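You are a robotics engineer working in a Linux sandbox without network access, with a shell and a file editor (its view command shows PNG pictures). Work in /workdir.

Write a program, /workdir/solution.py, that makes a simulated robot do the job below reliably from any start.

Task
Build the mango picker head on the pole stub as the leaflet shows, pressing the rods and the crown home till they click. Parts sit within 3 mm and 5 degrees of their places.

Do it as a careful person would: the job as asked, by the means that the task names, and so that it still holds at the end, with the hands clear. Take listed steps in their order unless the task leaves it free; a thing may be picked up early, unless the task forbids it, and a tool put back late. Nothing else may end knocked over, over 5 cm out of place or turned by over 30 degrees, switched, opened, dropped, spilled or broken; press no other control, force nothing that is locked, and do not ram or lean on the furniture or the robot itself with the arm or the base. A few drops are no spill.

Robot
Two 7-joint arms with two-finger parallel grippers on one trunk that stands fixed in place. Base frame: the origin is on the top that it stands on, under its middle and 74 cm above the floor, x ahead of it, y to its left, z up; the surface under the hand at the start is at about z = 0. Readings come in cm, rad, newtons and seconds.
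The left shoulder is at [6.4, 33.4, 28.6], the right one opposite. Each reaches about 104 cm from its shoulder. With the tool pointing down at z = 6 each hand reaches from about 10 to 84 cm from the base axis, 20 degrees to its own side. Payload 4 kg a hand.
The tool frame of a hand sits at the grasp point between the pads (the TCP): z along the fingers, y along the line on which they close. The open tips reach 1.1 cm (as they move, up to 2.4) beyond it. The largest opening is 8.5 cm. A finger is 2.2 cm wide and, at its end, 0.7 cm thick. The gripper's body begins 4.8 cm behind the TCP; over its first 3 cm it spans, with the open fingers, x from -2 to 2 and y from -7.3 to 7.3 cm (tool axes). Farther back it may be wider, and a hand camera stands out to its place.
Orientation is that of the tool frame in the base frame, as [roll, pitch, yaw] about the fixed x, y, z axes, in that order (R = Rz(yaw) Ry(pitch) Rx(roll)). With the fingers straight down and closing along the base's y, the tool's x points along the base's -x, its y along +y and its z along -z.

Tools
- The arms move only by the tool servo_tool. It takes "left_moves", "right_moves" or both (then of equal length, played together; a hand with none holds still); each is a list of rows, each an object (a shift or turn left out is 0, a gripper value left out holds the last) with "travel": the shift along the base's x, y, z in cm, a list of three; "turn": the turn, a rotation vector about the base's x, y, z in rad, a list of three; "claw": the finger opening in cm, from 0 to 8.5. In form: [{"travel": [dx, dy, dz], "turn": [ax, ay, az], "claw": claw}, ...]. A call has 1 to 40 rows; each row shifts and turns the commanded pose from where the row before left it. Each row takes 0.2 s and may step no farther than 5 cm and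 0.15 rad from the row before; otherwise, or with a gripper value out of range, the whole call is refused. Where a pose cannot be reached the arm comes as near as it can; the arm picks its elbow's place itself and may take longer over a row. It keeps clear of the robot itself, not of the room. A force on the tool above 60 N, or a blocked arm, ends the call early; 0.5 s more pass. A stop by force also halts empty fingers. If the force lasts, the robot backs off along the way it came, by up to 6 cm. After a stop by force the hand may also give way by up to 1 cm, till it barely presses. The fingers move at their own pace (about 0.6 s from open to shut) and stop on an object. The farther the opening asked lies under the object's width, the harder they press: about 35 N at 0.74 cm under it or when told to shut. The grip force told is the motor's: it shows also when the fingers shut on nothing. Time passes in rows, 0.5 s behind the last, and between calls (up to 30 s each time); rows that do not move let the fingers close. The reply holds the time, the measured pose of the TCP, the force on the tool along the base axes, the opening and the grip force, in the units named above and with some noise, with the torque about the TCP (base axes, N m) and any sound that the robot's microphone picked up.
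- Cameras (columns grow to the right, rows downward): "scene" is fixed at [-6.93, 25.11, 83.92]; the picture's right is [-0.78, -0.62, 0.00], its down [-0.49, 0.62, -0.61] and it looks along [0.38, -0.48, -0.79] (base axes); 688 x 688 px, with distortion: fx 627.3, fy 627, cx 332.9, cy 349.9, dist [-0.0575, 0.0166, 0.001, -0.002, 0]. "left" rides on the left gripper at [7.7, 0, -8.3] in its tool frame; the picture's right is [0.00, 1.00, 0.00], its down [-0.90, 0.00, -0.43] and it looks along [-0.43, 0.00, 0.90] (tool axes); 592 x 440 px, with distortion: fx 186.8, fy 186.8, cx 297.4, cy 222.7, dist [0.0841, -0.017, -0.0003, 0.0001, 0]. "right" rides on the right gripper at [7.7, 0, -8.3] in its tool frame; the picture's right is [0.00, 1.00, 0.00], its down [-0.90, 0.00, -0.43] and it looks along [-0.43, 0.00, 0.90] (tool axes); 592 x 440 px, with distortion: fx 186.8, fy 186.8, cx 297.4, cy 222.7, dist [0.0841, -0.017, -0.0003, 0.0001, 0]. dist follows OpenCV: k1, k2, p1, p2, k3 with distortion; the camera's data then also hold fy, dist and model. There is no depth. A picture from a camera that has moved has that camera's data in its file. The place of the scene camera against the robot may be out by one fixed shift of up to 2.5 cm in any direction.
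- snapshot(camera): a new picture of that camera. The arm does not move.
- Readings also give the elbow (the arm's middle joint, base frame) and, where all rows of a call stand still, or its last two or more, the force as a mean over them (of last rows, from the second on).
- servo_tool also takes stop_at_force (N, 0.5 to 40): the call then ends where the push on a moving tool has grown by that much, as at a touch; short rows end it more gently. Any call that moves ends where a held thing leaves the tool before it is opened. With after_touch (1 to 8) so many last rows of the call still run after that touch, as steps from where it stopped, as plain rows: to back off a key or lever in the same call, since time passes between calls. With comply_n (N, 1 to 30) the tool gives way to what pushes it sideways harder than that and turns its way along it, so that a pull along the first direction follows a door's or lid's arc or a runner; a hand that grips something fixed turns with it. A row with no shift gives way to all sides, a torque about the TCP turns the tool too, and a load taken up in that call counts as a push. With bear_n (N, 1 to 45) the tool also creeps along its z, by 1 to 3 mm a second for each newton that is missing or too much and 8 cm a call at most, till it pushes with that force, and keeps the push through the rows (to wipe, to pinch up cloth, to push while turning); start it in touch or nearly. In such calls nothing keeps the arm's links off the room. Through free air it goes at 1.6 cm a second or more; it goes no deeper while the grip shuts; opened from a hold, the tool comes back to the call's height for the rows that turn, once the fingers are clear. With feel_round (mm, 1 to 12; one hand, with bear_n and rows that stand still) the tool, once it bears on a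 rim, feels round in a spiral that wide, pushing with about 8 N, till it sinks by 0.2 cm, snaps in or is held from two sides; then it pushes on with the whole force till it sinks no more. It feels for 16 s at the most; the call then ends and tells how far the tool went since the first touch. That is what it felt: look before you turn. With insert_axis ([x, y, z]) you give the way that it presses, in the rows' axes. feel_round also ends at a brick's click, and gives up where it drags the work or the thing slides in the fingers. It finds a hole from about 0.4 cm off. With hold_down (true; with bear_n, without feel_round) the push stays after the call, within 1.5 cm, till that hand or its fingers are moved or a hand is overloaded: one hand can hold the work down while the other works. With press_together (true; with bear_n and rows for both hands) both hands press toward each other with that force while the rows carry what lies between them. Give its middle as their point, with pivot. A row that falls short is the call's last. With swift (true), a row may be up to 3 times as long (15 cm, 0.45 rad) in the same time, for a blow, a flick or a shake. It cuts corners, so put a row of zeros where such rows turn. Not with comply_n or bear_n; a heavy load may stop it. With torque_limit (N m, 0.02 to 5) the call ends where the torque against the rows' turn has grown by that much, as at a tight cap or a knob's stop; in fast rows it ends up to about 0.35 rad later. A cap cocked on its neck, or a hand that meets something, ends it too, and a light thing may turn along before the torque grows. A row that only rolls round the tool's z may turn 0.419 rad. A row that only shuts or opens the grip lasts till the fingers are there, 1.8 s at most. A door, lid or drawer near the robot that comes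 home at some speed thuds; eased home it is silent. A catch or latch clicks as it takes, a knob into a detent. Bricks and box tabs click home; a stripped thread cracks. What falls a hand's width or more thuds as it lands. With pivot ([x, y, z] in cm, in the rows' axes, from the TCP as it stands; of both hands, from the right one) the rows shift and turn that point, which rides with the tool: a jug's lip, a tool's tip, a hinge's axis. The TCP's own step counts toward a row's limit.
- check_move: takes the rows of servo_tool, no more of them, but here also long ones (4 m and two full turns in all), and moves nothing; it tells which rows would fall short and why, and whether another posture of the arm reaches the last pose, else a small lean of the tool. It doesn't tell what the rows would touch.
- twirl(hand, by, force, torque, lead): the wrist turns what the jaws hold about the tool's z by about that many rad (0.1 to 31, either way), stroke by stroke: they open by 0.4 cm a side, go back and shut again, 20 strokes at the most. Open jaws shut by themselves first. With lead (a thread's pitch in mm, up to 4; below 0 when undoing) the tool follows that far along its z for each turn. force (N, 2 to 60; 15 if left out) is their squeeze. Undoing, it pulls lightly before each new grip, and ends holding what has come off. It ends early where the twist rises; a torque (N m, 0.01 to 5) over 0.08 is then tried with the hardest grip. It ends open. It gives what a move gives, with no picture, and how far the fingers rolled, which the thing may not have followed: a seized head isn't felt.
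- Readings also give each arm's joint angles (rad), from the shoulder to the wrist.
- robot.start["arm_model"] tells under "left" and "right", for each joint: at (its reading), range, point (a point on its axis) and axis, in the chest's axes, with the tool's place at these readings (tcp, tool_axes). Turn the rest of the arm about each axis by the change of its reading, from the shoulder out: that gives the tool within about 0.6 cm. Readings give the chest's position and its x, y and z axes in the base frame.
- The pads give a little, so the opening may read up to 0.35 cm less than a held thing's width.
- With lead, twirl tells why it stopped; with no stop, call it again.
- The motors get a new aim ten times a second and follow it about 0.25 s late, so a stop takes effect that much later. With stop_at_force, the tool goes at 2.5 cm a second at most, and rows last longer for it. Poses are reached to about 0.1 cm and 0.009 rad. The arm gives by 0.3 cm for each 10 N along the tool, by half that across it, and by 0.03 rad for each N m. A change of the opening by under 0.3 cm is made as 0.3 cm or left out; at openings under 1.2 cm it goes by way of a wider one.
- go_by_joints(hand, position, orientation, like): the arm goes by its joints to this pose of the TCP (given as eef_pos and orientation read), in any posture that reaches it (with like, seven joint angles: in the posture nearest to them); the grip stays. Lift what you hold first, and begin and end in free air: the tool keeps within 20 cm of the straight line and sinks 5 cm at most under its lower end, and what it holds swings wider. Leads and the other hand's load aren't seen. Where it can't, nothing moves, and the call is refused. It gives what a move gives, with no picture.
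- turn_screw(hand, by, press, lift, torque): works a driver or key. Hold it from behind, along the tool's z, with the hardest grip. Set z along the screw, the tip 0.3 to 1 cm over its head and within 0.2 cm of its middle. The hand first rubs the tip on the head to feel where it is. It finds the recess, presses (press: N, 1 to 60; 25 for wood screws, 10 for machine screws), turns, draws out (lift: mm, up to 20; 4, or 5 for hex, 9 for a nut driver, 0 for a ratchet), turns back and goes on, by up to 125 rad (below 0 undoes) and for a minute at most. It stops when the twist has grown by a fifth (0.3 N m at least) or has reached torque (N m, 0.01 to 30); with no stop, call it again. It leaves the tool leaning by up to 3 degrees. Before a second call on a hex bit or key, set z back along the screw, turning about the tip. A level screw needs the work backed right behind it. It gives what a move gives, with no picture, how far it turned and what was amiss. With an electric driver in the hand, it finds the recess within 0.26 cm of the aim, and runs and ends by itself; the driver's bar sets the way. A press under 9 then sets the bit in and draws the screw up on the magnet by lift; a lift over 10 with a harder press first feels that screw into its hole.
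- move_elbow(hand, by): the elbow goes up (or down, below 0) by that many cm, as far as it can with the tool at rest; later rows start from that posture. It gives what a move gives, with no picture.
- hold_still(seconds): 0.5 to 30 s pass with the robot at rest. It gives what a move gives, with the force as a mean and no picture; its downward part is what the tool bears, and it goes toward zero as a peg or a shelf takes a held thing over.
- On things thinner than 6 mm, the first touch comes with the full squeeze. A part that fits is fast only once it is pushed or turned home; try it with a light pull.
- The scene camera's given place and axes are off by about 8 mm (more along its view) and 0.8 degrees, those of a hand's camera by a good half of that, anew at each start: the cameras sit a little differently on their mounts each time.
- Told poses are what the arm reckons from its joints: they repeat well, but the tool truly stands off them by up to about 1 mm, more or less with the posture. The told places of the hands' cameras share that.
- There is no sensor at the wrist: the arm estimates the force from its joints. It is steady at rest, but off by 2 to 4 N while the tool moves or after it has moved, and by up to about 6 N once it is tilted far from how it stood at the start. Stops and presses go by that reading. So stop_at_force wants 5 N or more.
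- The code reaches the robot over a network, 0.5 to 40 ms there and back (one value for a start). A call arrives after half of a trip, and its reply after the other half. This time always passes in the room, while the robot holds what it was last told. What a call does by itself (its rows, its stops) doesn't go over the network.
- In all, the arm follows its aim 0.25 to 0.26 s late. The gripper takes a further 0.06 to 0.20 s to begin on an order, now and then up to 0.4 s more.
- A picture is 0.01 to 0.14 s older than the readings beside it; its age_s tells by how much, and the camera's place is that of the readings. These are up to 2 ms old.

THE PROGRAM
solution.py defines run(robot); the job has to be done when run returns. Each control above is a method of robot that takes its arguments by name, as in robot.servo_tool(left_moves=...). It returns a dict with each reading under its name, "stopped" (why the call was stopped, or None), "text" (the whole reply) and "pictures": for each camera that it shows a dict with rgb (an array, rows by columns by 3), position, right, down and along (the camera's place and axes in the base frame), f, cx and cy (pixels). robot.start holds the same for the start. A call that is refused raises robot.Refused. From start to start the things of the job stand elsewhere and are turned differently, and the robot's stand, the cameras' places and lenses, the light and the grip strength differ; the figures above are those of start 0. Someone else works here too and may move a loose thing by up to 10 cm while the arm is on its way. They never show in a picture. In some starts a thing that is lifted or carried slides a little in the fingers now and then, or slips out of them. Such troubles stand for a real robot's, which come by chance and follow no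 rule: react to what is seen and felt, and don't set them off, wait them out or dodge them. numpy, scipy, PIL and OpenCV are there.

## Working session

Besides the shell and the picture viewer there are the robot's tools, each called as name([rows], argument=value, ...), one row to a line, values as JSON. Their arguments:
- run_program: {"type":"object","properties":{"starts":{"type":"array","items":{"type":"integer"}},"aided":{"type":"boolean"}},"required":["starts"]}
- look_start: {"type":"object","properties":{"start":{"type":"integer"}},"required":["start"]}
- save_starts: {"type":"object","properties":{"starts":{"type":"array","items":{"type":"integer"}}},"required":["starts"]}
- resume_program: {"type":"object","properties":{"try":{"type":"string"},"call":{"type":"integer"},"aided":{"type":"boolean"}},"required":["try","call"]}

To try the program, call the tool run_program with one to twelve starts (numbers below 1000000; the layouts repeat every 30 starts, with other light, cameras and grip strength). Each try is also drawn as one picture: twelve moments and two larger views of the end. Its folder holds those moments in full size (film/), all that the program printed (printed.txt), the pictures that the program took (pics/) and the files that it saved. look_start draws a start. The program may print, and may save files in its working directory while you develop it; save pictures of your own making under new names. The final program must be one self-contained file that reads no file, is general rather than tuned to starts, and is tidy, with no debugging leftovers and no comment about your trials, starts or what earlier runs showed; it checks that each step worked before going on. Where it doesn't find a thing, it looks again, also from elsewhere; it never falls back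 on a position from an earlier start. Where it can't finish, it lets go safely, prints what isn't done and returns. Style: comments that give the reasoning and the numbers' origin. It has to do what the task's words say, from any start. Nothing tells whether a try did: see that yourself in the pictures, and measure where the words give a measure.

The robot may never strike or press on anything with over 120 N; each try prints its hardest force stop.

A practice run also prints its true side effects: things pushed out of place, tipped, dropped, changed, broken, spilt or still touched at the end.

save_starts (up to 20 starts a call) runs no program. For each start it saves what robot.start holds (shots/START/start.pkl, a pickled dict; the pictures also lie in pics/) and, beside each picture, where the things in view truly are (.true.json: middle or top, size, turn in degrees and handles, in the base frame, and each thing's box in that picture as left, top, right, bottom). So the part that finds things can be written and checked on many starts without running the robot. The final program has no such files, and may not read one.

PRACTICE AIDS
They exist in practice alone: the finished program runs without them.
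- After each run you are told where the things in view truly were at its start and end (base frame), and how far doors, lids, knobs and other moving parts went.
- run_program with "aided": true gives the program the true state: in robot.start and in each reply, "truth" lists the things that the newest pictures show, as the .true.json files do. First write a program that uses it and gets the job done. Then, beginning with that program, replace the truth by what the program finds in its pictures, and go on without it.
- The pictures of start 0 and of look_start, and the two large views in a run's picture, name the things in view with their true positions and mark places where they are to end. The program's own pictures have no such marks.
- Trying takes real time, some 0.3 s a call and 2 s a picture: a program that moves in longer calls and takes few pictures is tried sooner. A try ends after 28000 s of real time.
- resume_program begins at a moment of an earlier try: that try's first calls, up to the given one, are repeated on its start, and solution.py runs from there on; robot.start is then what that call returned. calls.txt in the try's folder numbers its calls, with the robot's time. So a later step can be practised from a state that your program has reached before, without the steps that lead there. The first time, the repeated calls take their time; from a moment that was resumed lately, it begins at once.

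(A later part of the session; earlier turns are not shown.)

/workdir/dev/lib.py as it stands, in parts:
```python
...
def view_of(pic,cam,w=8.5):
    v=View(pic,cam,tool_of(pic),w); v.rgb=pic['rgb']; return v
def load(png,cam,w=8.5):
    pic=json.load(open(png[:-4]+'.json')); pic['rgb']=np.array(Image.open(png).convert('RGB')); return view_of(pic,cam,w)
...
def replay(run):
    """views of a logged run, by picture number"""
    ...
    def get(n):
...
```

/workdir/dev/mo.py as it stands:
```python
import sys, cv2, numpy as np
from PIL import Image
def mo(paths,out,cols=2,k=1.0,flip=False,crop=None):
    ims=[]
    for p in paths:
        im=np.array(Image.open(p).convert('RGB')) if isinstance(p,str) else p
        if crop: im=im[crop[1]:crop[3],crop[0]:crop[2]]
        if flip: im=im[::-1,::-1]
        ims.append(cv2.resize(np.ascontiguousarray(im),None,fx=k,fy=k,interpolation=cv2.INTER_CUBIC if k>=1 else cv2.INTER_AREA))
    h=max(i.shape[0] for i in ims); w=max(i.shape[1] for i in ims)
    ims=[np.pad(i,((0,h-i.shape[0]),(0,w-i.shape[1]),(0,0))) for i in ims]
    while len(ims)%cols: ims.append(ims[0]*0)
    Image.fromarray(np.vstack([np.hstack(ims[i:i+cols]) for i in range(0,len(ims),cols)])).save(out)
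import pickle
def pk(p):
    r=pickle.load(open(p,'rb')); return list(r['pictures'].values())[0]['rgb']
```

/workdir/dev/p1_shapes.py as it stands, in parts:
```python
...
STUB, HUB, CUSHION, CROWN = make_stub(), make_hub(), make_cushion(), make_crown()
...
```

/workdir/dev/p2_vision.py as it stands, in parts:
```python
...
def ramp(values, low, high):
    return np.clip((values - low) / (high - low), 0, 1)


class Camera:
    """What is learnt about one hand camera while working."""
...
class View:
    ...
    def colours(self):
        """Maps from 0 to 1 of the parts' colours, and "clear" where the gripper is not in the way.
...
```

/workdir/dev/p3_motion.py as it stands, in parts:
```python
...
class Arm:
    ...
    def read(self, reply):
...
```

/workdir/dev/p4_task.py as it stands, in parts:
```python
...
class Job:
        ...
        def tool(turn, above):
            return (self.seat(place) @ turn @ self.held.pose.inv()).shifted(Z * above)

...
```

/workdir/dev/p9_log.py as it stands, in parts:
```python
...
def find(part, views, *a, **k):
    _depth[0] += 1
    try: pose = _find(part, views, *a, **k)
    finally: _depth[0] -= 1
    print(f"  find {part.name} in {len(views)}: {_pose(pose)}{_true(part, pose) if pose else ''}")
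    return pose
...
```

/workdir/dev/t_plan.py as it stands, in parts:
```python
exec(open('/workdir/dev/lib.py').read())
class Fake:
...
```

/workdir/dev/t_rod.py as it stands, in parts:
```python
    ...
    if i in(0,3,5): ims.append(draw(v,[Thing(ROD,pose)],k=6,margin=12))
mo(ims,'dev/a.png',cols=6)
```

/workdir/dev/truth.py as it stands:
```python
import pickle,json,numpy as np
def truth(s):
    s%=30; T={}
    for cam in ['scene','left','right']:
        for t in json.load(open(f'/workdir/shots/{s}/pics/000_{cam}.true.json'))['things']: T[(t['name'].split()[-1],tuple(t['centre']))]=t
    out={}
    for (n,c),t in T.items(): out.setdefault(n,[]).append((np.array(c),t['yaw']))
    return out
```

```bash
cd /workdir; tail -8 runs/015_start29/log.txt | cut -c1-330; echo; grep -B9 -A3 "TROUBLE in take" runs/015_start4/log.txt | cut -c1-260 | head -40; echo; grep -B6 -A2 "TROUBLE in take" runs/015_start7/log.txt | cut -c1-260;  grep -B8 "TROUBLE in choose" runs/015_start7/log.txt | cut -c1-200; grep -B6 "the rod is not in" runs/015_start7/log.txt | cut -c1-200
```

```text
!! TROUBLE in set_in: INJECTED: the held thing left the tool
  DROPPED at [24.5, -33.04, 23.58]
   #84 t200 l servo 1 {'claw': 8.5} p[24.6, -33.05, 23.6] F[1.0, -1.0, 0.2] w8.52/0.0 el[17.41, -4.4, 43.98] q3 -0.44 q7 -0.30 {'heard': 'thud'} 
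   #85 t201 l servo 3  p[24.51, -32.88, 24.29] F[0.4, -0.9, -1.9] w8.52/0.1 el[17.2, -4.51, 44.1] q3 -0.44 q7 -0.29 {'left hand out of reach, approached as far as the arm can': 'row 1 (row 1: joint 4 at its end (1 is at the shoulder); short by 0.5 cm and 0.0 rad)'} 
   #86 t202 l servo 2  p[24.52, -32.88, 24.82] F[0.5, -1.3, -1.2] w8.52/0.1 el[17.3, -4.1, 44.9] q3 -0.44 q7 -0.30 {'left hand out of reach, approached as far as the arm can': 'row 1 (row 1: joint 4 at its end (1 is at the shoulder); short by 0.8 cm and 0.0 rad)'} 
   #87 t203 l servo 2  p[24.45, -32.83, 25.14] F[0.4, -0.5, -1.2] w8.52/0.0 el[17.29, -4.01, 45.1] q3 -0.44 q7 -0.30 {'left hand out of reach, approached as far as the arm can': 'row 1 (row 1: joint 4 at its end (1 is at the shoulder); short by 0.7 cm and 0.0 rad)'} 
Not done: the left arm fell short of its goal
  PIC 23 #88 left w 8.52 mount [-0.2631, 0.0904, 0.6698, -0.0031, 0.0095, -0.01] tool [24.45, -32.83, 25.14] [2.7511, -1.5154, 0.0137]

  TRUTH rod [33.2, -0.6, 0.9] yaw 10.0 tilt 96 [-0.2, 2.0]
  TRUTH rod [38.1, 2.6, 14.6] yaw -108.0 tilt 0 [9.1, 20.1]
  TRUTH rod [4.5, -2.6, 0.4] yaw -15.0 tilt 90 [-0.1, 0.9]
  TRUTH rod [33.2, 17.6, 0.4] yaw -95.0 tilt 90 [0.0, 0.9]
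> take rod  #175
> choose rod  #175
  chose left pitch 0.0
   #176 t359 l servo 1 {'claw': 2.4} p[36.6, 0.04, 26.95] F[1.4, -1.1, 1.6] w2.45/0.1 el[22.58, 26.83, 66.79] q3 -0.64 q7 -2.10  
   #177 t362 l servo 9  p[35.52, -1.93, 17.22] F[10.6, 5.6, 6.9] w2.47/0.5 el[26.42, 23.9, 64.21] q3 -0.73 q7 -1.98 {'stops so far': 1} STOP stopped in row 9 (left hand): the arm was blocked (hand on something outside); the commanded pose is now the m
!! TROUBLE in take: stopped in row 9 (left hand): the arm was blocked (hand on something outside); the commanded pose is now the measured one
  DROPPED at [35.52, -1.93, 17.22]
   #178 t364 l servo 1 {'claw': 8.5} p[35.99, -1.6, 17.3] F[0.2, -0.9, 0.2] w8.52/0.0 el[26.68, 24.1, 64.21] q3 -0.73 q7 -1.96 {'stops so far': 1} 
   #179 t366 l servo 7  p[35.0, -2.26, 26.92] F[0.8, -1.5, -0.3] w8.52/0.0 el[22.8, 25.91, 66.47] q3 -0.79 q7 -1.89 {'stops so far': 1} 
--
  TRUTH rod [33.2, -0.6, 0.9] yaw 10.0 tilt 96 [-0.2, 2.0]
  TRUTH rod [38.1, 2.5, 14.6] yaw -110.0 tilt 0 [9.1, 20.1]
  TRUTH rod [4.5, -2.6, 0.4] yaw -15.0 tilt 90 [-0.1, 0.9]
  TRUTH rod [33.2, 17.6, 0.4] yaw -95.0 tilt 90 [0.0, 0.9]
> take crown  #186
> choose crown  #186
  chose left pitch 0.0
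   #187 t382 l servo 1 {'claw': 2.4} p[33.71, -4.35, 27.01] F[0.6, -2.0, -0.6] w2.45/0.1 el[23.4, 24.21, 65.9] q3 -0.68 q7 -2.14 {'stops so far': 1} 
   #188 t384 l servo 20  p[36.35, -1.04, 17.76] F[-3.3, -15.1, -0.5] w2.4/0.1 el[26.3, 28.5, 65.09] q3 -0.68 q7 -1.92 {'stops so far': 2} STOP stopped in row 10 (left hand): the arm was blocked (hand on something outside); the commanded pose is now the 
!! TROUBLE in take: stopped in row 10 (left hand): the arm was blocked (hand on something outside); the commanded pose is now the measured one
  DROPPED at [36.35, -1.04, 17.76]
   #189 t387 l servo 1 {'claw': 8.5} p[36.21, -1.52, 17.74] F[-0.3, -1.9, 0.9] w8.52/0.0 el[25.92, 27.8, 65.3] q3 -0.66 q7 -1.95 {'stops so far': 2} 
   #190 t389 l servo 7  p[36.46, -0.46, 26.94] F[0.2, -2.8, -0.4] w8.52/0.1 el[22.6, 30.51, 67.21] q3 -0.72 q7 -1.82 {'stops so far': 2} 

  chose right pitch 0.0
   #171 t320 l servo 10  p[36.0, 16.06, 40.03] F[-1.1, 1.9, -0.1] w8.52/0.2 el[9.41, 33.2, 70.5] q3 -0.44 q7 -2.12  
   #172 t326 l go_by 0  p[54.98, 26.99, 74.98] F[-0.9, 0.7, -1.6] w8.52/0.0 el[4.8, 33.91, 70.58] q3 0.01 q7 -0.21  
   #173 t332 r go_by 0  p[35.99, -15.96, 40.01] F[-1.4, 0.0, 1.9] w8.52/0.0 el[8.91, -32.01, 70.59] q3 -0.02 q7 -2.09  
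   #174 t334 r servo 1 {'claw': 2.4} p[36.04, -15.99, 40.03] F[-1.4, -0.4, 1.8] w2.41/0.1 el[9.0, -32.0, 70.49] q3 -0.02 q7 -2.08  
   #175 t338 r servo 23  p[34.59, 2.96, 17.15] F[-0.6, 0.6, -0.8] w2.41/0.1 el[23.4, -16.49, 63.23] q3 -0.34 q7 -1.40 {'stops so far': 1} STOP stopped in row 19 (right hand): the arm was blocked (hand on something outside); the commanded pose is now the
!! TROUBLE in take: stopped in row 19 (right hand): the arm was blocked (hand on something outside); the commanded pose is now the measured one
  DROPPED at [34.59, 2.96, 17.15]
   #176 t339 r servo 1 {'claw': 8.5} p[34.66, 3.57, 16.99] F[1.2, 11.1, -5.2] w8.4/0.1 el[23.6, -16.11, 62.9] q3 -0.34 q7 -1.40 {'stops so far': 1} 
   #48 t106 l servo 3  p[33.92, 5.01, 15.93] F[0.2, 0.7, 0.2] w3.0/0.1 el[33.9, 34.01, 60.11] q3 -1.25 q7 1.06  
> check_seat hub  #48
  PIC 15 #49 left w 3.0 mount [0.2442, 0.5447, 0.0209, -0.0002, 0.0019, 0.0045] tool [33.92, 5.01, 15.93] [0.8101, -3.0352, 0.0238]
  fit hub q0.71 [33.85, 4.9, 5.15] yaw 90.0 lean 0.2 moved [-0.0, -0.01, 0.12] | err [-0.15, -0.09, 0.15] dyaw 0.0 tilt 0 z [5.0, 11.0]
  seat [-0.   -0.01  0.12] 0.2 0.71
< check_seat 0.1248678872022726
> take cushion  #49
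> choose cushion  #49
!! TROUBLE in choose: the cushion cannot be reached
   #101 t196 l servo 1 {'claw': 0.0} p[42.52, -13.85, 11.23] F[-1.5, 2.8, -0.2] w0.81/22.7 el[32.5, 13.19, 54.6] q3 -0.52 q7 -1.74  
   #102 t198 l servo 4  p[42.54, -13.81, 15.77] F[-0.8, -0.5, -1.6] w0.81/23.1 el[31.3, 13.89, 56.31] q3 -0.53 q7 -1.72  
> set_in  #102
   #103 t202 l servo 15  p[29.73, 2.48, 22.7] F[-1.2, -0.2, 0.4] w0.81/23.1 el[19.52, 28.2, 68.21] q3 -0.68 q7 -1.66  
  PIC 31 #104 left w 0.81 mount [0.2442, 0.5447, 0.0209, -0.0002, 0.0019, 0.0045] tool [29.73, 2.48, 22.7] [-3.0341, -0.7957, 0.0182]
  fit rod q0.32 [29.68, 2.5, 12.3] yaw 74.7 lean 0.4 moved [-0.0, -0.08, 0.03] | err [-0.18, -0.12, -0.0] dyaw -0.0 tilt 1 z [12.3, 23.3]
!! TROUBLE in set_in: the rod is not in the fingers as it was taken
```

```bash
cd /workdir; for s in 18 4 7; do echo == $s; grep -E "DROPPED|TRUTH|PIC" runs/015_start$s/log.txt | awk '/DROPPED/{d=1; printf "\n%s | ",$0; next} d&&/PIC/{printf "P%s ",$2} /TRUTH/{d=0; last=$0; a[$3$4$5]++; if(a[$3$4$5]==1) printf " %s",$0}' | cut -c1-260; done; export OMP_NUM_THREADS=1
```

```text
== 18

  DROPPED at [33.98, -14.95, 14.6] | P19 P20 P21    TRUTH cushion [33.8, -14.8, 11.6] yaw -109.0 tilt 15 [9.1, 14.1]
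  DROPPED at [33.73, -41.99, 20.92] | P24 P25 P26 P27 P28 
  DROPPED at [32.93, -28.35, 24.56] | P29 P30 P31    TRUTH rod [33.9, -26.8, 2.6] yaw 96.0 tilt 115 [-0.1, 5.4]
  DROPPED at [31.09, -19.29, 23.24] | P34 P35 P36    TRUTH rod [26.6, -20.5, 0.4] yaw -107.0 tilt 90 [-0.1, 0.9]
  DROPPED at [33.77, -19.62, 21.18] | P40 P41 P42    TRUTH rod [34.0, -19.8, 14.6] yaw -102.0 tilt 0 [9.1, 20.1]
  DROPPED at [38.14, -17.58, 21.19] | P46 P47 P48    TRUTH rod [38.2, -17.4, 14.6] yaw -100.0 tilt 0 [9.1, 20.1]
  DROPPED at [33.57, -28.41, 17.07] | P51 P52 P53 
  DROPPED at [41.47, -6.17, 14.45] | P56 P57 P58    TRUTH crown [41.5, 1.4, 3.5] yaw 161.0 tilt 0 [0.0, 6.9]
== 4

  DROPPED at [33.96, 4.95, 15.89] | P18 P19 P20    TRUTH cushion [34.2, 4.9, 11.6] yaw 1.0 tilt 14 [9.2, 14.0]
  DROPPED at [33.95, 9.8, 22.27] | P24 P25 P26    TRUTH rod [33.2, 17.6, 0.4] yaw -95.0 tilt 90 [0.0, 0.9]
  DROPPED at [28.81, 0.74, 23.02] | P29 P30 P31    TRUTH rod [33.2, -0.6, 0.9] yaw 10.0 tilt 96 [-0.2, 2.0]
  DROPPED at [29.87, 2.53, 22.71] | P34 P35 P36    TRUTH rod [4.5, -2.6, 0.4] yaw -15.0 tilt 90 [-0.1, 0.9]
  DROPPED at [33.95, 0.23, 21.18] | P40 P41 P42    TRUTH rod [34.0, 0.2, 14.6] yaw -118.0 tilt 0 [9.1, 20.1]
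  DROPPED at [38.15, 2.65, 21.01] | P46 P47 P48    TRUTH rod [38.1, 2.6, 14.6] yaw -108.0 tilt 0 [9.1, 20.1]
  DROPPED at [35.52, -1.93, 17.22] | P49 P50 P51    TRUTH rod [33.7, 0.1, 14.6] yaw -114.0 tilt 4 [9.1, 20.2]   TRUTH rod [38.1, 2.5, 14.6] yaw -110.0 tilt 0 [9.1, 20.1]
  DROPPED at [36.35, -1.04, 17.76] | P52 P53 P54    TRUTH crown [46.6, 32.9, 3.5] yaw -153.0 tilt 0 [0.0, 6.9]
== 7

  DROPPED at [33.92, 5.01, 15.93] | P16 P17 P18    TRUTH cushion [42.3, 1.0, 1.6] yaw -96.0 tilt 0 [0.0, 3.1]
  DROPPED at [37.03, 3.3, 24.74] | P21 P22 P23    TRUTH rod [42.9, -4.0, 0.4] yaw 91.0 tilt 90 [0.0, 0.8]
  DROPPED at [35.9, -14.96, 24.66] | P26 P27 P28 
  DROPPED at [29.73, 2.48, 22.7] | P32 P33 P34    TRUTH rod [29.8, 2.5, 14.6] yaw -107.0 tilt 0 [9.1, 20.1]
  DROPPED at [34.08, 0.12, 21.04] | P38 P39 P40    TRUTH rod [34.0, 0.2, 14.6] yaw -109.0 tilt 0 [9.1, 20.1]   TRUTH rod [29.7, 2.9, 14.6] yaw -108.0 tilt 4 [9.1, 20.2]
  DROPPED at [39.97, -1.22, 23.16] | P43 P44 P45    TRUTH rod [34.3, 1.5, 1.0] yaw 141.0 tilt 90 [0.4, 1.6]   TRUTH rod [42.9, -3.7, 0.4] yaw 90.0 tilt 90 [-0.2, 1.0]
  DROPPED at [37.85, 7.32, 22.67] | P48 P49 P50    TRUTH rod [38.3, 13.5, 0.4] yaw -162.0 tilt 90 [-0.2, 1.0]   TRUTH rod [29.8, 2.6, 14.6] yaw -125.0 tilt 0 [9.1, 20.1]
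  DROPPED at [34.59, 2.96, 17.15] | P51 P52 P53    TRUTH crown [30.1, 20.6, 3.5] yaw 72.0 tilt 0 [0.0, 6.9]
```

```bash
cd /workdir; export OMP_NUM_THREADS=1; python3 - <<'E'
exec(open('dev/lib.py').read())
a,b,c=replay('015_start18'),replay('015_start4'),replay('015_start7')
ims=[a(20),a(35),b(30),b(35),c(44),c(49)]
mo([v.rgb[:330,60:530] for v in ims],'dev/a.png',cols=3,k=1)
E
```

```text
(no output)
```

View /workdir/dev/a.png

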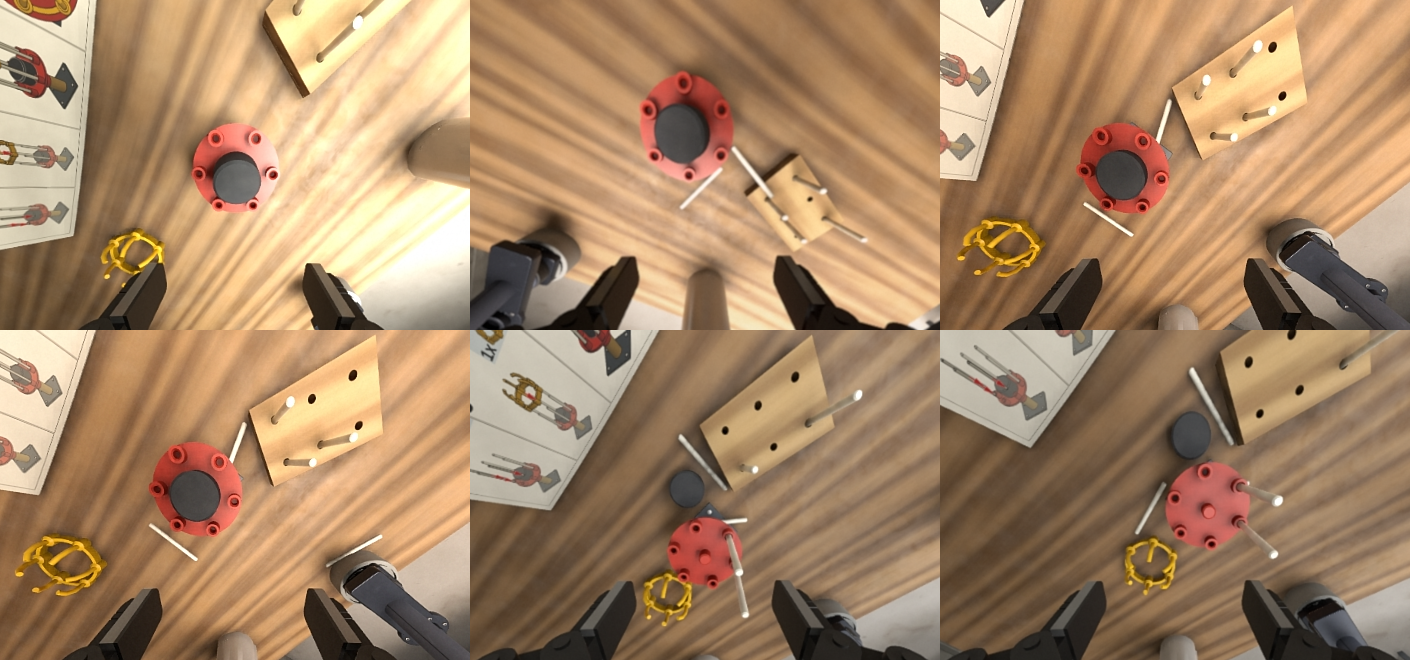

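```bash
cd /workdir; export OMP_NUM_THREADS=1; cat > dev/quals.py <<'E'
import re,sys,glob,collections,numpy as np
Q=collections.defaultdict(list)
for r in sum([glob.glob(a) for a in sys.argv[1:]],[]):
    step=None
    for l in open(r+'/log.txt'):
        if l.startswith('> '): 
            s=l.split()[1]
            if s!='choose': step=s
        m=re.match(r'  fit ([a-z ]+) q([\d.]+)',l)
        if m: Q[step,m[1]].append((float(m[2]),r[5:]))
for k,v in sorted(Q.items()):
    v.sort(); q=[a for a,_ in v]; print(k,len(v),np.percentile(q,[0,5,25,50,100]).round(2),v[:2])
E
python3 dev/quals.py 'runs/01[1234]_*'; grep -l "press_top" runs/01[1234]_*/log.txt; grep -c "press_crown" runs/01[1234]_*/log.txt | grep -v ":0" | wc -l; grep -A1 "choose cushion" runs/013_start7/log.txt; grep "find" runs/015_start7/log.txt | cut -c1-80
python3 - <<'E'
exec(open('dev/lib.py').read())
a,b,c=replay('015_start18'),replay('015_start4'),replay('015_start7')
ims=[]
for v in (a(35),b(30),c(44),a(20)):
    lb=np.log(cv2.GaussianBlur(v.rgb[...,2].astype(np.float32),(0,0),0.8)+8)
    th=cv2.morphologyEx(lb,cv2.MORPH_TOPHAT,np.ones((13,13),np.uint8))
    ims.append((np.dstack([ramp(th,.2,.45),v.colours['grey'],ramp(th,.2,.45)])*255).astype(np.uint8)[:330,60:530])
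ims.append(c(31).rgb[:330,60:530])
mo(ims,'dev/a.png',cols=3,k=1)
E
```

```text
('calibrate', 'pole stub') 244 [0.61 0.71 0.79 0.81 0.86] [(0.61, '014_start22'), (0.63, '014_start22')]
('check_seat', 'crown') 21 [0.6  0.64 0.66 0.71 0.78] [(0.6, '013_start7'), (0.64, '013_start2')]
('check_seat', 'cushion') 22 [0.51 0.56 0.76 0.81 0.89] [(0.51, '014_start20'), (0.55, '014_start16')]
('check_seat', 'hub') 197 [0.57 0.62 0.68 0.72 0.81] [(0.57, '013_start7'), (0.59, '014_start23')]
('check_seat', 'rod') 132 [0.59 0.64 0.77 0.84 0.96] [(0.59, '013_start2'), (0.59, '013_start9')]
('set_in', 'crown') 31 [0.11 0.5  0.64 0.67 0.71] [(0.11, '013_start11'), (0.4, '013_start14')]
('set_in', 'cushion') 31 [0.44 0.49 0.57 0.59 0.67] [(0.44, '013_start7'), (0.48, '011_start0')]
('set_in', 'hub') 262 [0.5  0.61 0.67 0.7  0.83] [(0.5, '011_start0'), (0.55, '011_start0')]
('set_in', 'rod') 173 [0.42 0.55 0.66 0.72 0.98] [(0.42, '013_start3'), (0.44, '013_start2')]
('take', 'crown') 54 [0.47 0.54 0.57 0.62 0.73] [(0.47, '014_start26'), (0.53, '013_start7')]
('take', 'cushion') 54 [0.64 0.7  0.79 0.82 0.91] [(0.64, '013_start13'), (0.69, '011_start0')]
('take', 'hub') 56 [0.5  0.55 0.6  0.66 0.77] [(0.5, '014_start23'), (0.53, '012_start1')]
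('take', 'rod') 324 [0.43 0.57 0.69 0.77 0.96] [(0.43, '014_start20'), (0.46, '013_start8')]
('take', 'rod block') 324 [0.58 0.66 0.73 0.78 0.93] [(0.58, '013_start13'), (0.6, '013_start11')]
runs/013_start12/log.txt
runs/014_start16/log.txt
runs/014_start20/log.txt
26
> choose cushion  #49
  chose left pitch 0.35
  find pole stub in 2: [34.3, 4.78, 0.0] yaw 89.5 lean 0.0
  find leaflet in 2: [67.27, 0.34, 0.0] yaw -88.9 lean 0.0 | err [0.57, -0.16, -
  find rod block in 3: [39.98, -13.11, 0.0] yaw 76.9 lean 0.0 | err [-0.02, -0.0
  find hub in 3: [17.6, -2.65, 0.0] yaw 33.3 lean 0.0 | err [-0.1, 0.05, 0.0] dy
  find crown in 3: [30.09, 20.63, 0.0] yaw 11.5 lean 0.0 | err [-0.01, 0.03, -0.
  find cushion in 3: [42.37, 0.91, 0.0] yaw 0.1 lean 0.0 | err [0.07, -0.09, -0.
```

View /workdir/dev/a.png

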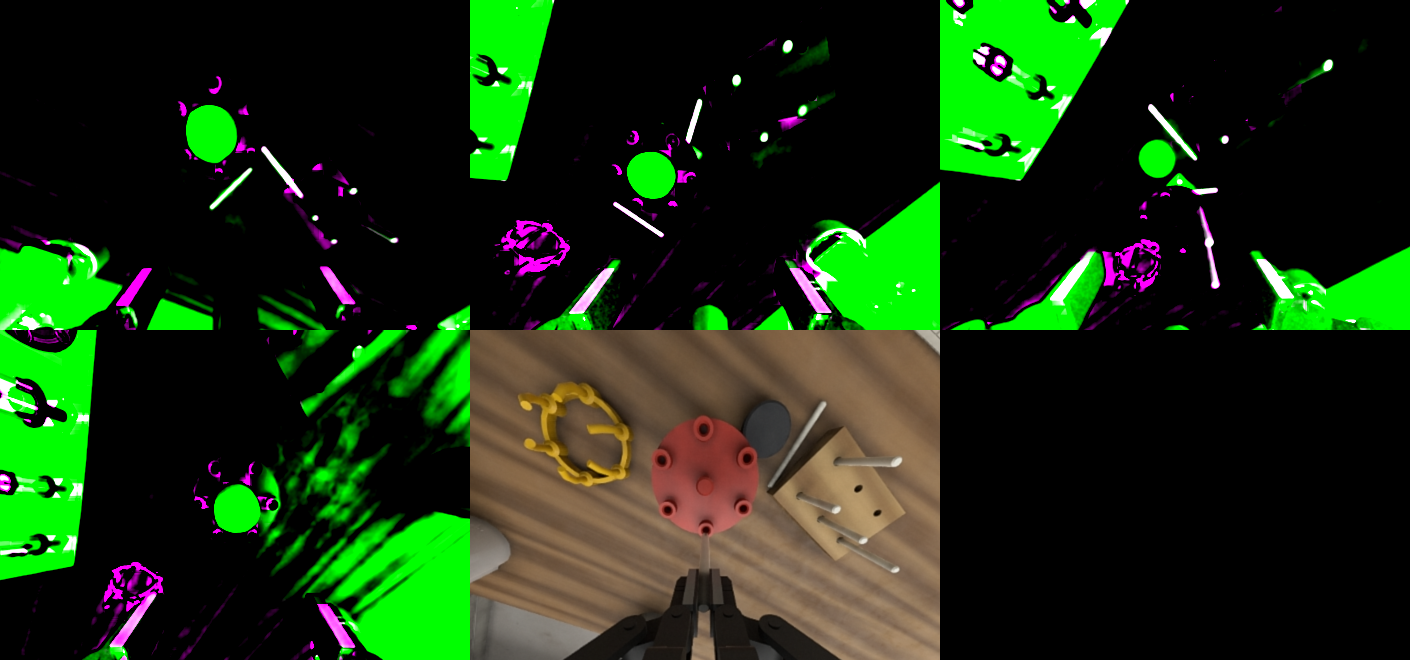

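```bash
cd /workdir; for r in 002_start1 004_start0 005_start0 006_start0 007_start0 008_start0 009_start0 010_start9 010_start24; do echo "== $r $(wc -l < runs/$r/calls.txt) $(ls runs/$r | tr '\n' ' ' | cut -c1-100)"; python3 - $r <<'E'
import glob,json,sys
last={}
for f in sorted(glob.glob(f'/workdir/runs/{sys.argv[1]}/pics/*.true.json')):
    d=json.load(open(f)); d=d if isinstance(d,list) else d.get('things',d)
    for t in d:
        if 'rod' in t['name'] and 'block' not in t['name']: continue
        c=t['centre']
        if t['name'] in last and max(abs(a-b) for a,b in zip(c,last[t['name']]))>0.5 and c[2]<4: print(f.split('/')[-1],t['name'],last[t['name']],c)
        last[t['name']]=c
E
grep -i -n "crown" runs/$r/printed.txt | cut -c1-150 | head -4; done
```

```text
== 002_start1  pics 
== 004_start0 2 calls.txt film film.png pics printed.txt solution.py 
1:[{'name': 'picker hub', 'centre': [48.5, -9.4, 3.0], 'size': [11.6, 11.6, 6.0], 'yaw': 73.0, 'tilt': 0, 'foot_top_z': [0.0, 6.0]}, {'name': 'fruit c
== 005_start0 25 calls.txt film film.png leaf0.pkl leaf1.pkl leaf2.pkl leaf3.pkl leaf4.pkl leaf5.pkl leaf6.pkl leaf7.
1:[{'name': 'picker hub', 'centre': [48.5, -9.4, 3.0], 'size': [11.6, 11.6, 6.0], 'yaw': 73.0, 'tilt': 0, 'foot_top_z': [0.0, 6.0]}, {'name': 'fruit c
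11:[{'name': 'picker hub', 'centre': [48.5, -9.4, 3.0], 'size': [11.6, 11.6, 6.0], 'yaw': 73.0, 'tilt': 0, 'foot_top_z': [0.0, 6.0]}, {'name': 'fruit 
== 006_start0 115 calls.txt crown12.pkl crown13.pkl crown14.pkl crown15.pkl crown16.pkl crown17.pkl cush18.pkl cush19.
== 007_start0 76 calls.txt crown_hover.pkl crown_inhand.pkl crown_pre.pkl crown_side.pkl crown_under.pkl cush_inhand.
44:{'name': 'finger crown', 'centre': [20.3, -3.8, 3.5], 'size': [11.5, 10.2, 6.9], 'yaw': 27.0, 'tilt': 0, 'foot_top_z': [0.0, 6.9]}
== 008_start0 198 calls.txt crown_h.pkl cush_over.pkl film film.png hub_over.pkl pics printed.txt rod0_held.pkl rod0_h
== 009_start0 264 calls.txt crown_held.pkl crown_hover.pkl crown_over.pkl crown_press.pkl crown_side.pkl crown_side2.p
== 010_start9 10 calls.txt film film.png pics printed.txt scene.pkl solution.py sv0.pkl sv1.pkl sv2.pkl 
== 010_start24 10 calls.txt film film.png pics printed.txt scene.pkl solution.py sv0.pkl sv1.pkl sv2.pkl bash: runs/002_start1/calls.txt: No such file or directory
grep: runs/002_start1/printed.txt: No such file or directory
```

```bash
cd /workdir; ls runs/006_start0 | tr '\n' ' '; echo; head -c 1500 runs/006_start0/printed.txt; echo; sed -n '/^def run/,$p' runs/006_start0/solution.py | head -50; python3 - <<'E'
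import pickle,glob,re,os
for f in sorted(glob.glob('/workdir/runs/006_start0/*.pkl'),key=lambda f:int(re.findall(r'(\d+)\.pkl',f)[0]) if re.findall(r'(\d+)\.pkl',f) else -1):
    d=pickle.load(open(f,'rb'))
    t=d.get('truth') if isinstance(d,dict) else None
    if t: print(os.path.basename(f),[x['centre'] for x in t if 'crown' in x['name']], [round(v,1) for v in d.get('position',[])])
E
```

```text
calls.txt crown12.pkl crown13.pkl crown14.pkl crown15.pkl crown16.pkl crown17.pkl cush18.pkl cush19.pkl cush20.pkl cush21.pkl cush22.pkl cush23.pkl film film.png hub10.pkl hub11.pkl hub6.pkl hub7.pkl hub8.pkl hub9.pkl pics printed.txt solution.py stub0.pkl stub1.pkl stub2.pkl stub3.pkl stub4.pkl stub5.pkl 
left hand would fall short: row 1 (row 1: joint 6 at its end (1 is at the shoulder); short by 51.3 cm and 0.0 rad; no clear posture reaches the last pose from here)
{'stopped': None, 'text': 'every row is in reach', 'every row is in reach': '', 'pictures': {}}
every row is in reach
left hand would fall short: row 1, 2, 3 (row 1: joint 6, 7 at its end (1 is at the shoulder); short by 0.1 cm and 0.314 rad; another posture of the arm reaches the last pose)
0 [45.7  -4.87 37.85] [-3.142, 0.0, -3.141] [ 0.1  0.  -0.1]
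0 [45.7  -4.87 37.85] [-3.142, 0.0, -3.141] [-0.1 -0.1  0.1]
0.05 [45.7  -4.87 37.85] [-3.142, 0.0, -3.141] [ 0.   0.1 -0.1]
0.05 [45.87 -4.87 37.84] [-3.142, -0.002, -3.141] [-1.  -0.6  0.8]
0.05 [45.86 -4.88 37.83] [-3.142, 0.0, -3.141] [-1.1 -0.6  0.6]
0.05 [45.86 -4.88 37.84] [-3.142, 0.0, -3.141] [-0.9 -0.7  0.6]
0.1 [45.99 -4.91 37.83] [-3.14, 0.0, -3.141] [-1.9 -0.3 -0.1]
0.1 [46.07 -4.81 37.85] [-3.14, 0.0, -3.141] [-1.9 -0.3 -0.4]
-0.1 [46.   -4.89 37.81] [-3.142, -0.002, -3.141] [-1.1 -0.2 -0.4]
-0.1 [45.95 -4.82 37.79] [-3.142, 0.0, -3.141] [-0.1 -0.3  0.5]
-0.1 [45.85 -4.9  37.81] [-3.142, 0.0, -3.141] [ 0.1 -0.5  0. ]
-0.1 [45.69 -4.87 37.84] [-3.14, 0.0, -3.141] [ 0.4 -0.1  0.8]
0 [45.7  -4.86 37.83] [-3.142, 0.0, -3.141] [ 0.3 -0.2  0.5]
1 [46.68 -4.87 37.88] [-3.14, -0.002, -3.141] [-1.1  0.2  1.6]
-1 [45.66 -4.85 37.81] [-3.142, 0.0, -3.141] [ 0.2 -0.4  1.1]
t: 10.9
left_eef_pos: [45.66, -4.85, 37.81]
left_orientation: [-3.142, 0.0, -3.141]
left_cont
def run(robot):
    L=Arm(robot,'left'); Rr=Arm(robot,'right')
    print(robot.check_move(left_moves=[{'travel':[60,0,0]}])['text'])
    c=robot.check_move(left_moves=[{'travel':[0,10,0]},{'travel':[-40,-10,-30]}]); print(c)
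    print(robot.check_move(left_moves=[{'turn':[0,0,1.5]},{'turn':[0,0,1.5]},{'turn':[0,0,1.5]}])['text'])
    print(robot.check_move(left_moves=[{'turn':[0,0,-1.5]},{'turn':[0,0,-1.5]},{'turn':[0,0,-1.5]}])['text'])
    for d in [0,0,.05,.05,.05,.05,.1,.1,-.1,-.1,-.1,-.1,0,1,-1]:
        r=L.servo([{'travel':[d,0,0]}]); print(d,L.mp,r['left_orientation'],L.f)
    print(r['text']); print(list(r))
    k=0
    for name,t,dist in [('stub',[34.6,-5.3,5],17),('hub',[48.5,-9.4,4],17),('crown',[20.3,-3.8,3.5],17),('cush',[15.4,9.8,2],17)]:
        for yaw,el in [(0,0.0),(0,0.5),(-0.8,0.6),(-1.57,0.3),(-1.57,0.9),(0.8,0.5)]:
            if name in('crown','cush') and yaw>=0 and el>0: yaw-=2.2
            if name=='hub' and yaw>0: yaw=0.4
            t=np.array(t); c=t+dist*np.array([-np.sin(el)*np.cos(yaw),-np.sin(el)*np.sin(yaw),np.cos(el)])
            p,R=L.cam_at(c,t,yaw)
            L.go([L.mp[0],L.mp[1],20],L.mR); L.go([p[0],p[1],20],R); L.go(p,R); L.snap(f'{name}{k}'); k+=1
```

```bash
cd /workdir; export OMP_NUM_THREADS=1; tail -25 runs/006_start0/printed.txt | cut -c1-200; python3 - <<'E'
exec(open('dev/lib.py').read())
cam=Camera(); ims=[]
for n in ('hub10','hub11','crown12','crown13','crown14','crown15','crown16','crown17','cush18'):
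    d=pickle.load(open(f'runs/006_start0/{n}.pkl','rb')); 
    pic=d if 'rgb' in d else [x for x in d.values() if isinstance(x,dict) and 'rgb' in x][0]
    v=view_of(pic,cam); p=find(CROWN,[v],(20,-4),15); print(n,v.tool.p,p and (p.p,np.degrees(p.yaw)))
E
```

```text
left go [20.3  -5.19 10.41] -> [20.31 -5.21 10.39] ang err [ 0.003  0.002 -0.004] [-0.7  0.9  1.5] 8.51 pics []
left go [20.31 -5.21 20.  ] -> [20.28 -5.19 20.08] ang err [0.002 0.002 0.   ] [ 0.2 -0.2  0.1] 8.51 pics []
left go [20.3  -1.04 20.  ] -> [20.27 -1.01 19.98] ang err [0.002 0.005 0.   ] [-0.3  1.1  0.8] 8.51 pics []
left go [20.3  -1.04  9.99] -> [20.2  -1.01  9.86] ang err [ 0.001 -0.01   0.   ] [0.2 0.7 2.1] 8.51 pics []
left go [20.2  -1.01 20.  ] -> [20.23 -1.08 20.09] ang err [-0.     0.002  0.001] [0.4 1.6 0.2] 8.51 pics []
left go [20.3  -3.79 20.  ] -> [20.34 -3.77 20.05] ang err [-0.002  0.    -0.002] [0.1 0.3 1. ] 8.51 pics []
left go [20.3  -3.79 10.55] -> [20.34 -3.75 10.46] ang err [-0.    -0.    -0.002] [-1.3  0.7  1.8] 8.51 pics []
left go [20.34 -3.75 20.  ] -> [20.34 -3.78 20.11] ang err [ 0.002  0.002 -0.   ] [ 0.7 -0.8  0.7] 8.51 pics []
left go [18.77  9.8  20.  ] -> [18.83  9.74 19.86] ang err [ 0.001 -0.006 -0.   ] [ 0.3 -0.5  1.9] 8.51 pics []
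left go [18.77  9.8   8.19] -> [18.69  9.82  8.24] ang err [-0.003 -0.001  0.005] [ 0.2 -0.2  2.6] 8.51 pics []
left go [18.69  9.82 20.  ] -> [18.74  9.77 20.02] ang err [ 0.005  0.009 -0.002] [ 0.6 -0.5  0.3] 8.51 pics []
left go [15.41  9.81 20.  ] -> [15.37  9.8  20.  ] ang err [-0.002  0.002  0.003] [ 1.4 -0.1  0.1] 8.51 pics []
left go [15.41  9.81  9.05] -> [15.4   9.81  9.06] ang err [-0.004  0.001 -0.001] [-0.4  1.   1.5] 8.51 pics []
left go [15.4   9.81 20.  ] -> [15.38  9.81 19.96] ang err [ 0.001  0.001 -0.   ] [-0.1 -0.3 -0.1] 8.51 pics []
left go [14.9  10.31 20.  ] -> [14.95 10.34 20.  ] ang err [ 0.002  0.004 -0.005] [-0.5 -0.5  1.3] 8.51 pics []
left go [14.9  10.31  9.01] -> [14.98 10.13  9.17] ang err [-0.008 -0.005  0.002] [-0.3 -0.7  1.3] 8.51 pics []
left go [14.98 10.13 20.  ] -> [14.91 10.32 19.88] ang err [ 0.007 -0.     0.001] [ 0.6 -0.5  0.1] 8.51 pics []
left go [15.4   8.41 20.  ] -> [15.39  8.38 19.95] ang err [ 0.001 -0.002  0.   ] [0.5 0.2 1.1] 8.51 pics []
left go [15.4   8.41  8.91] -> [15.37  8.4   8.94] ang err [ 0.001  0.002 -0.002] [ 0.7 -0.7  1.1] 8.51 pics []
left go [15.37  8.4  20.  ] -> [15.4   8.42 20.02] ang err [0.005 0.    0.   ] [ 0.3 -0.4  1.1] 8.51 pics []
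left go [15.4  12.56 20.  ] -> [15.42 12.16 20.08] ang err [-0.058  0.004 -0.003] [ 0.1 -0.1  0.2] 8.51 pics []
left go [15.4  12.56  8.49] -> [15.46 12.15 19.94] ang err [-0.058  0.004 -0.001] [-0.1  0.8  1.1] 8.51 pics []
left go [15.46 12.15 20.  ] -> [15.45 12.15 19.94] ang err [0. 0. 0.] [-0.1  0.8  1.3] 8.51 pics []
left go [15.4   9.81 20.  ] -> [15.37  9.77 20.11] ang err [-0.003 -0.002  0.004] [-0.4  0.7  1.6] 8.51 pics []
left go [15.4   9.81  9.05] -> [15.43  9.8   9.02] ang err [ 0.003  0.002 -0.005] [-0.3  1.8  1. ] 8.51 pics []Traceback (most recent call last):
  File "<stdin>", line 5, in <module>
IndexError: list index out of range
```

```bash
cd /workdir; export OMP_NUM_THREADS=1; sed -n '/^def pk/,/^def /p' dev/mo.py | head; python3 - <<'E'
exec(open('dev/lib.py').read())
cam=Camera(); ims=[]
for n in ('stub0','hub6','hub10','hub11','crown12','crown13','crown14','crown15','crown16','crown17','cush18','cush22'):
    d=pickle.load(open(f'runs/006_start0/{n}.pkl','rb')); 
    pic=d.get('pictures',d); pic=pic.get('left',pic)
    v=view_of(pic,cam); p=find(CROWN,[v],(20,-4),15); print(n,v.tool.p,p and (p.p,np.degrees(p.yaw)))
E
```

```text
def pk(p):
    r=pickle.load(open(p,'rb')); return list(r['pictures'].values())[0]['rgb']
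stub0 [37.886 -5.487 11.152] (array([20.093, -3.991,  0.   ]), np.float64(27.210935356065306))
hub6 [51.85  -9.533 10.245] None
hub10 [48.396 -7.781 18.442] (array([19.738, -4.077,  0.   ]), np.float64(28.283254989910393))
hub11 [48.486 -9.57  11.014] None
crown12 [23.58  -3.992  9.621] (array([15.213, -4.013,  0.   ]), np.float64(26.271629925636738))
crown13 [20.285 -3.876 10.565] (array([11.863, -4.113,  0.   ]), np.float64(26.207521051463036))
crown14 [19.753 -3.362 10.496] (array([12.134, -4.465,  0.   ]), np.float64(26.578908462677834))
crown15 [20.314 -5.325 10.382] (array([11.804, -4.178,  0.   ]), np.float64(28.3211532960538))
crown16 [20.235 -1.165  9.851] (array([12.128, -4.471,  0.   ]), np.float64(22.553225927173873))
crown17 [20.346 -3.87  10.451] (array([11.795, -4.128,  0.   ]), np.float64(29.17285799711245))
cush18 [18.665  9.666  8.268] (array([12.474, -4.467,  0.   ]), np.float64(26.747337141035022))
cush22 [15.461 11.997 19.927] (array([12.151, -4.295,  0.   ]), np.float64(26.269890196136917))
```

```bash
cd /workdir; grep -h "claw': 4.7" runs/01[1-5]_*/log.txt | awk '{for(i=1;i<=NF;i++) if($i~/^w/) printf "%s ",$i}'; echo; sed -n '/^> set_in/,$p' runs/014_start20/log.txt | awk '/take cushion/{f=1} f' | awk '/set_in/{f=1} f' | head -42 | cut -c1-140; grep -h "seat \[" runs/01[1234]_*/log.txt | awk '{print}' | head -0; for p in hub cushion rod crown; do echo $p; grep -h -A4 "check_seat $p" runs/01[1234]_*/log.txt | grep "  seat" | tr -d '[]' | awk '{x=sqrt($2*$2+$3*$3); if(x>mx)mx=x; if(NR==1||$4>hi)hi=$4; if(NR==1||$4<lo)lo=$4; if($5>ml)ml=$5; s+=$4} END{print NR,"lat",mx,"z",lo,s/NR,hi,"lean",ml}'; done
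```

```text
w5.37/21.4 w5.37/23.9 w5.44/20.5 w5.35/25.7 w5.44/20.9 w5.4/23.3 w5.4/20.1 w5.41/20.4 w5.34/25.6 w5.36/23.6 w5.38/22.0 w5.45/18.5 w5.33/28.1 w5.4/18.9 w5.49/17.0 w5.44/17.2 w5.32/23.8 w5.47/16.7 w5.42/17.8 w5.4/22.2 w5.28/27.7 w5.36/22.0 w5.32/26.6 w5.45/14.4 w5.31/26.9 w5.33/24.7 w5.31/26.0 w5.35/29.2 w4.67/0.0 w5.36/25.4 w4.68/0.1 w5.35/25.8 w4.68/0.0 
> set_in  #60
   #61 t144 r servo 14  p[34.01, 0.16, 15.95] F[0.6, 1.1, 1.4] w5.4/21.8 el[22.1, -22.01, 65.88] q3 -0.34 q7 -1.56  
  PIC 18 #62 right w 5.4 mount [0.0002, 0.3744, 0.0363, -0.0022, -0.004, -0.0012] tool [34.01, 0.16, 15.95] [-3.0358, 0.7946, -0.0014]
  fit cushion q0.60 [34.01, 0.19, 12.87] yaw 150.7 lean 0.0 moved [0.03, 0.1, 0.13]
  fit hub q0.64 [34.0, 0.03, 5.15] yaw 90.8 lean 0.1 moved [0.04, 0.03, 0.11]
   #63 t145 r servo 1  p[34.02, 0.12, 14.69] F[2.7, 0.5, 1.3] w5.4/22.7 el[22.61, -21.5, 65.5] q3 -0.33 q7 -1.56  
   #64 t149 r servo 23 {'stop_at_force': 14} p[34.12, 0.05, 13.61] F[1.8, 0.9, 0.4] w5.68/21.8 el[23.0, -21.09, 65.2] q3 -0.32 q7 -1.57  STO
> press   #64
   #65 t150 r servo 2  p[34.04, 0.05, 13.36] F[2.0, 0.0, 0.7] w5.77/24.5 el[23.19, -21.1, 65.11] q3 -0.33 q7 -1.57  
   #66 t151 r servo 2  p[34.07, 0.04, 13.29] F[2.1, 0.2, 1.8] w5.77/25.4 el[23.2, -20.99, 65.08] q3 -0.32 q7 -1.57  
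   #67 t152 r servo 2  p[34.07, -0.01, 13.04] F[0.5, -0.5, 2.2] w5.77/24.9 el[23.31, -20.89, 65.01] q3 -0.32 q7 -1.57  
   #68 t153 r servo 2  p[34.06, 0.01, 12.89] F[2.8, -2.6, 4.4] w5.77/24.5 el[23.31, -20.89, 65.01] q3 -0.32 q7 -1.57  
   #69 t154 r servo 2  p[34.06, -0.02, 12.83] F[2.5, -3.2, 6.6] w5.77/24.4 el[23.3, -20.79, 64.89] q3 -0.32 q7 -1.57  
   #70 t155 r servo 2  p[34.06, -0.02, 12.76] F[1.6, -2.9, 9.7] w5.77/24.6 el[23.3, -20.79, 64.89] q3 -0.32 q7 -1.57  
   #71 t156 r servo 2  p[34.06, -0.02, 12.72] F[1.2, -3.6, 12.1] w5.77/24.7 el[23.3, -20.71, 64.91] q3 -0.32 q7 -1.57  
   #72 t156 r servo 2  p[34.08, -0.01, 12.67] F[0.7, -4.3, 14.1] w5.77/25.1 el[23.3, -20.71, 64.91] q3 -0.32 q7 -1.57  
   #73 t157 r servo 2  p[34.06, -0.01, 12.65] F[2.1, -2.5, 3.2] w5.77/25.0 el[23.4, -20.71, 64.91] q3 -0.31 q7 -1.57  
< press False
> let_go  #73
   #74 t158 r servo 1 {'claw': 7.0} p[34.05, 0.1, 12.72] F[1.8, -0.1, 0.0] w7.08/0.0 el[23.32, -20.6, 64.9] q3 -0.31 q7 -1.58  
   #75 t160 r servo 3  p[34.04, 0.06, 17.07] F[1.6, 0.0, 0.9] w7.08/0.0 el[21.51, -22.38, 66.31] q3 -0.33 q7 -1.54  
> check_seat cushion  #75
  PIC 19 #76 right w 7.08 mount [0.0002, 0.3744, 0.0363, -0.0022, -0.004, -0.0012] tool [34.04, 0.06, 17.07] [-3.0387, 0.7856, -0.0044]
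  fit hub q0.62 [33.93, 0.0, 5.19] yaw 89.8 lean 0.1 moved [-0.03, 0.0, 0.15]
  fit cushion q0.51 [33.93, 0.02, 9.76] yaw 89.8 lean 0.6 moved [-0.01, 0.02, 0.57]
  seat [-0.01  0.02  0.57] 0.6 0.51
< check_seat 0.5673205729808188
> press_top cushion  #76
   #77 t161 r servo 1 {'claw': 0.0} p[34.05, 0.06, 17.03] F[2.2, 0.2, 1.7] w0.0/20.1 el[21.52, -22.39, 66.2] q3 -0.33 q7 -1.54  
   #78 t163 r servo 3  p[33.91, -0.03, 15.54] F[2.6, -0.2, -0.3] w0.0/20.2 el[22.09, -21.9, 65.81] q3 -0.33 q7 -1.54  
> press   #78
   #79 t164 r servo 2  p[33.85, 0.02, 15.34] F[1.1, 0.7, 1.9] w0.0/20.1 el[22.2, -21.81, 65.82] q3 -0.33 q7 -1.54  
   #80 t164 r servo 2  p[33.83, 0.03, 15.08] F[1.2, -0.6, 1.6] w0.0/19.9 el[22.28, -21.71, 65.7] q3 -0.33 q7 -1.54  
   #81 t165 r servo 2  p[33.86, 0.05, 14.87] F[1.3, 0.0, 1.4] w0.0/20.5 el[22.39, -21.6, 65.6] q3 -0.33 q7 -1.54  
   #82 t166 r servo 2  p[33.84, 0.03, 14.76] F[2.0, 0.2, 2.5] w0.0/20.0 el[22.49, -21.58, 65.61] q3 -0.33 q7 -1.54  
   #83 t167 r servo 2  p[33.86, 0.05, 14.53] F[2.3, 0.0, 3.2] w0.0/20.7 el[22.59, -21.49, 65.49] q3 -0.32 q7 -1.54  
   #84 t168 r servo 2  p[33.88, 0.06, 14.48] F[1.9, 0.4, 6.6] w0.0/15.7 el[22.5, -21.51, 65.5] q3 -0.32 q7 -1.55  
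   #85 t169 r servo 2  p[33.89, 0.07, 14.48] F[0.6, 0.3, 9.1] w0.0/15.5 el[22.5, -21.4, 65.49] q3 -0.32 q7 -1.55  
   #86 t170 r servo 2  p[33.88, 0.07, 14.48] F[0.0, -0.3, 12.9] w0.0/15.1 el[22.5, -21.4, 65.49] q3 -0.32 q7 -1.55  
   #87 t171 r servo 2  p[33.89, 0.1, 14.46] F[-0.6, -1.0, 16.7] w0.0/14.9 el[22.5, -21.4, 65.49] q3 -0.32 q7 -1.55  
   #88 t172 r servo 2  p[33.84, -0.02, 14.49] F[0.6, -0.2, 3.2] w0.0/20.2 el[22.51, -21.5, 65.5] q3 -0.32 q7 -1.54  
< press False
hub
22 lat 0.072111 z 0.07 0.134091 0.2 lean 0.5
cushion
22 lat 0.147648 z -0.18 -0.000454545 0.66 lean 1.0
rod
132 lat 0.0608276 z -0.12 -0.0149242 0.14 lean 0.8
crown
21 lat 0.0824621 z 0.19 0.248095 0.33 lean 0.5
```

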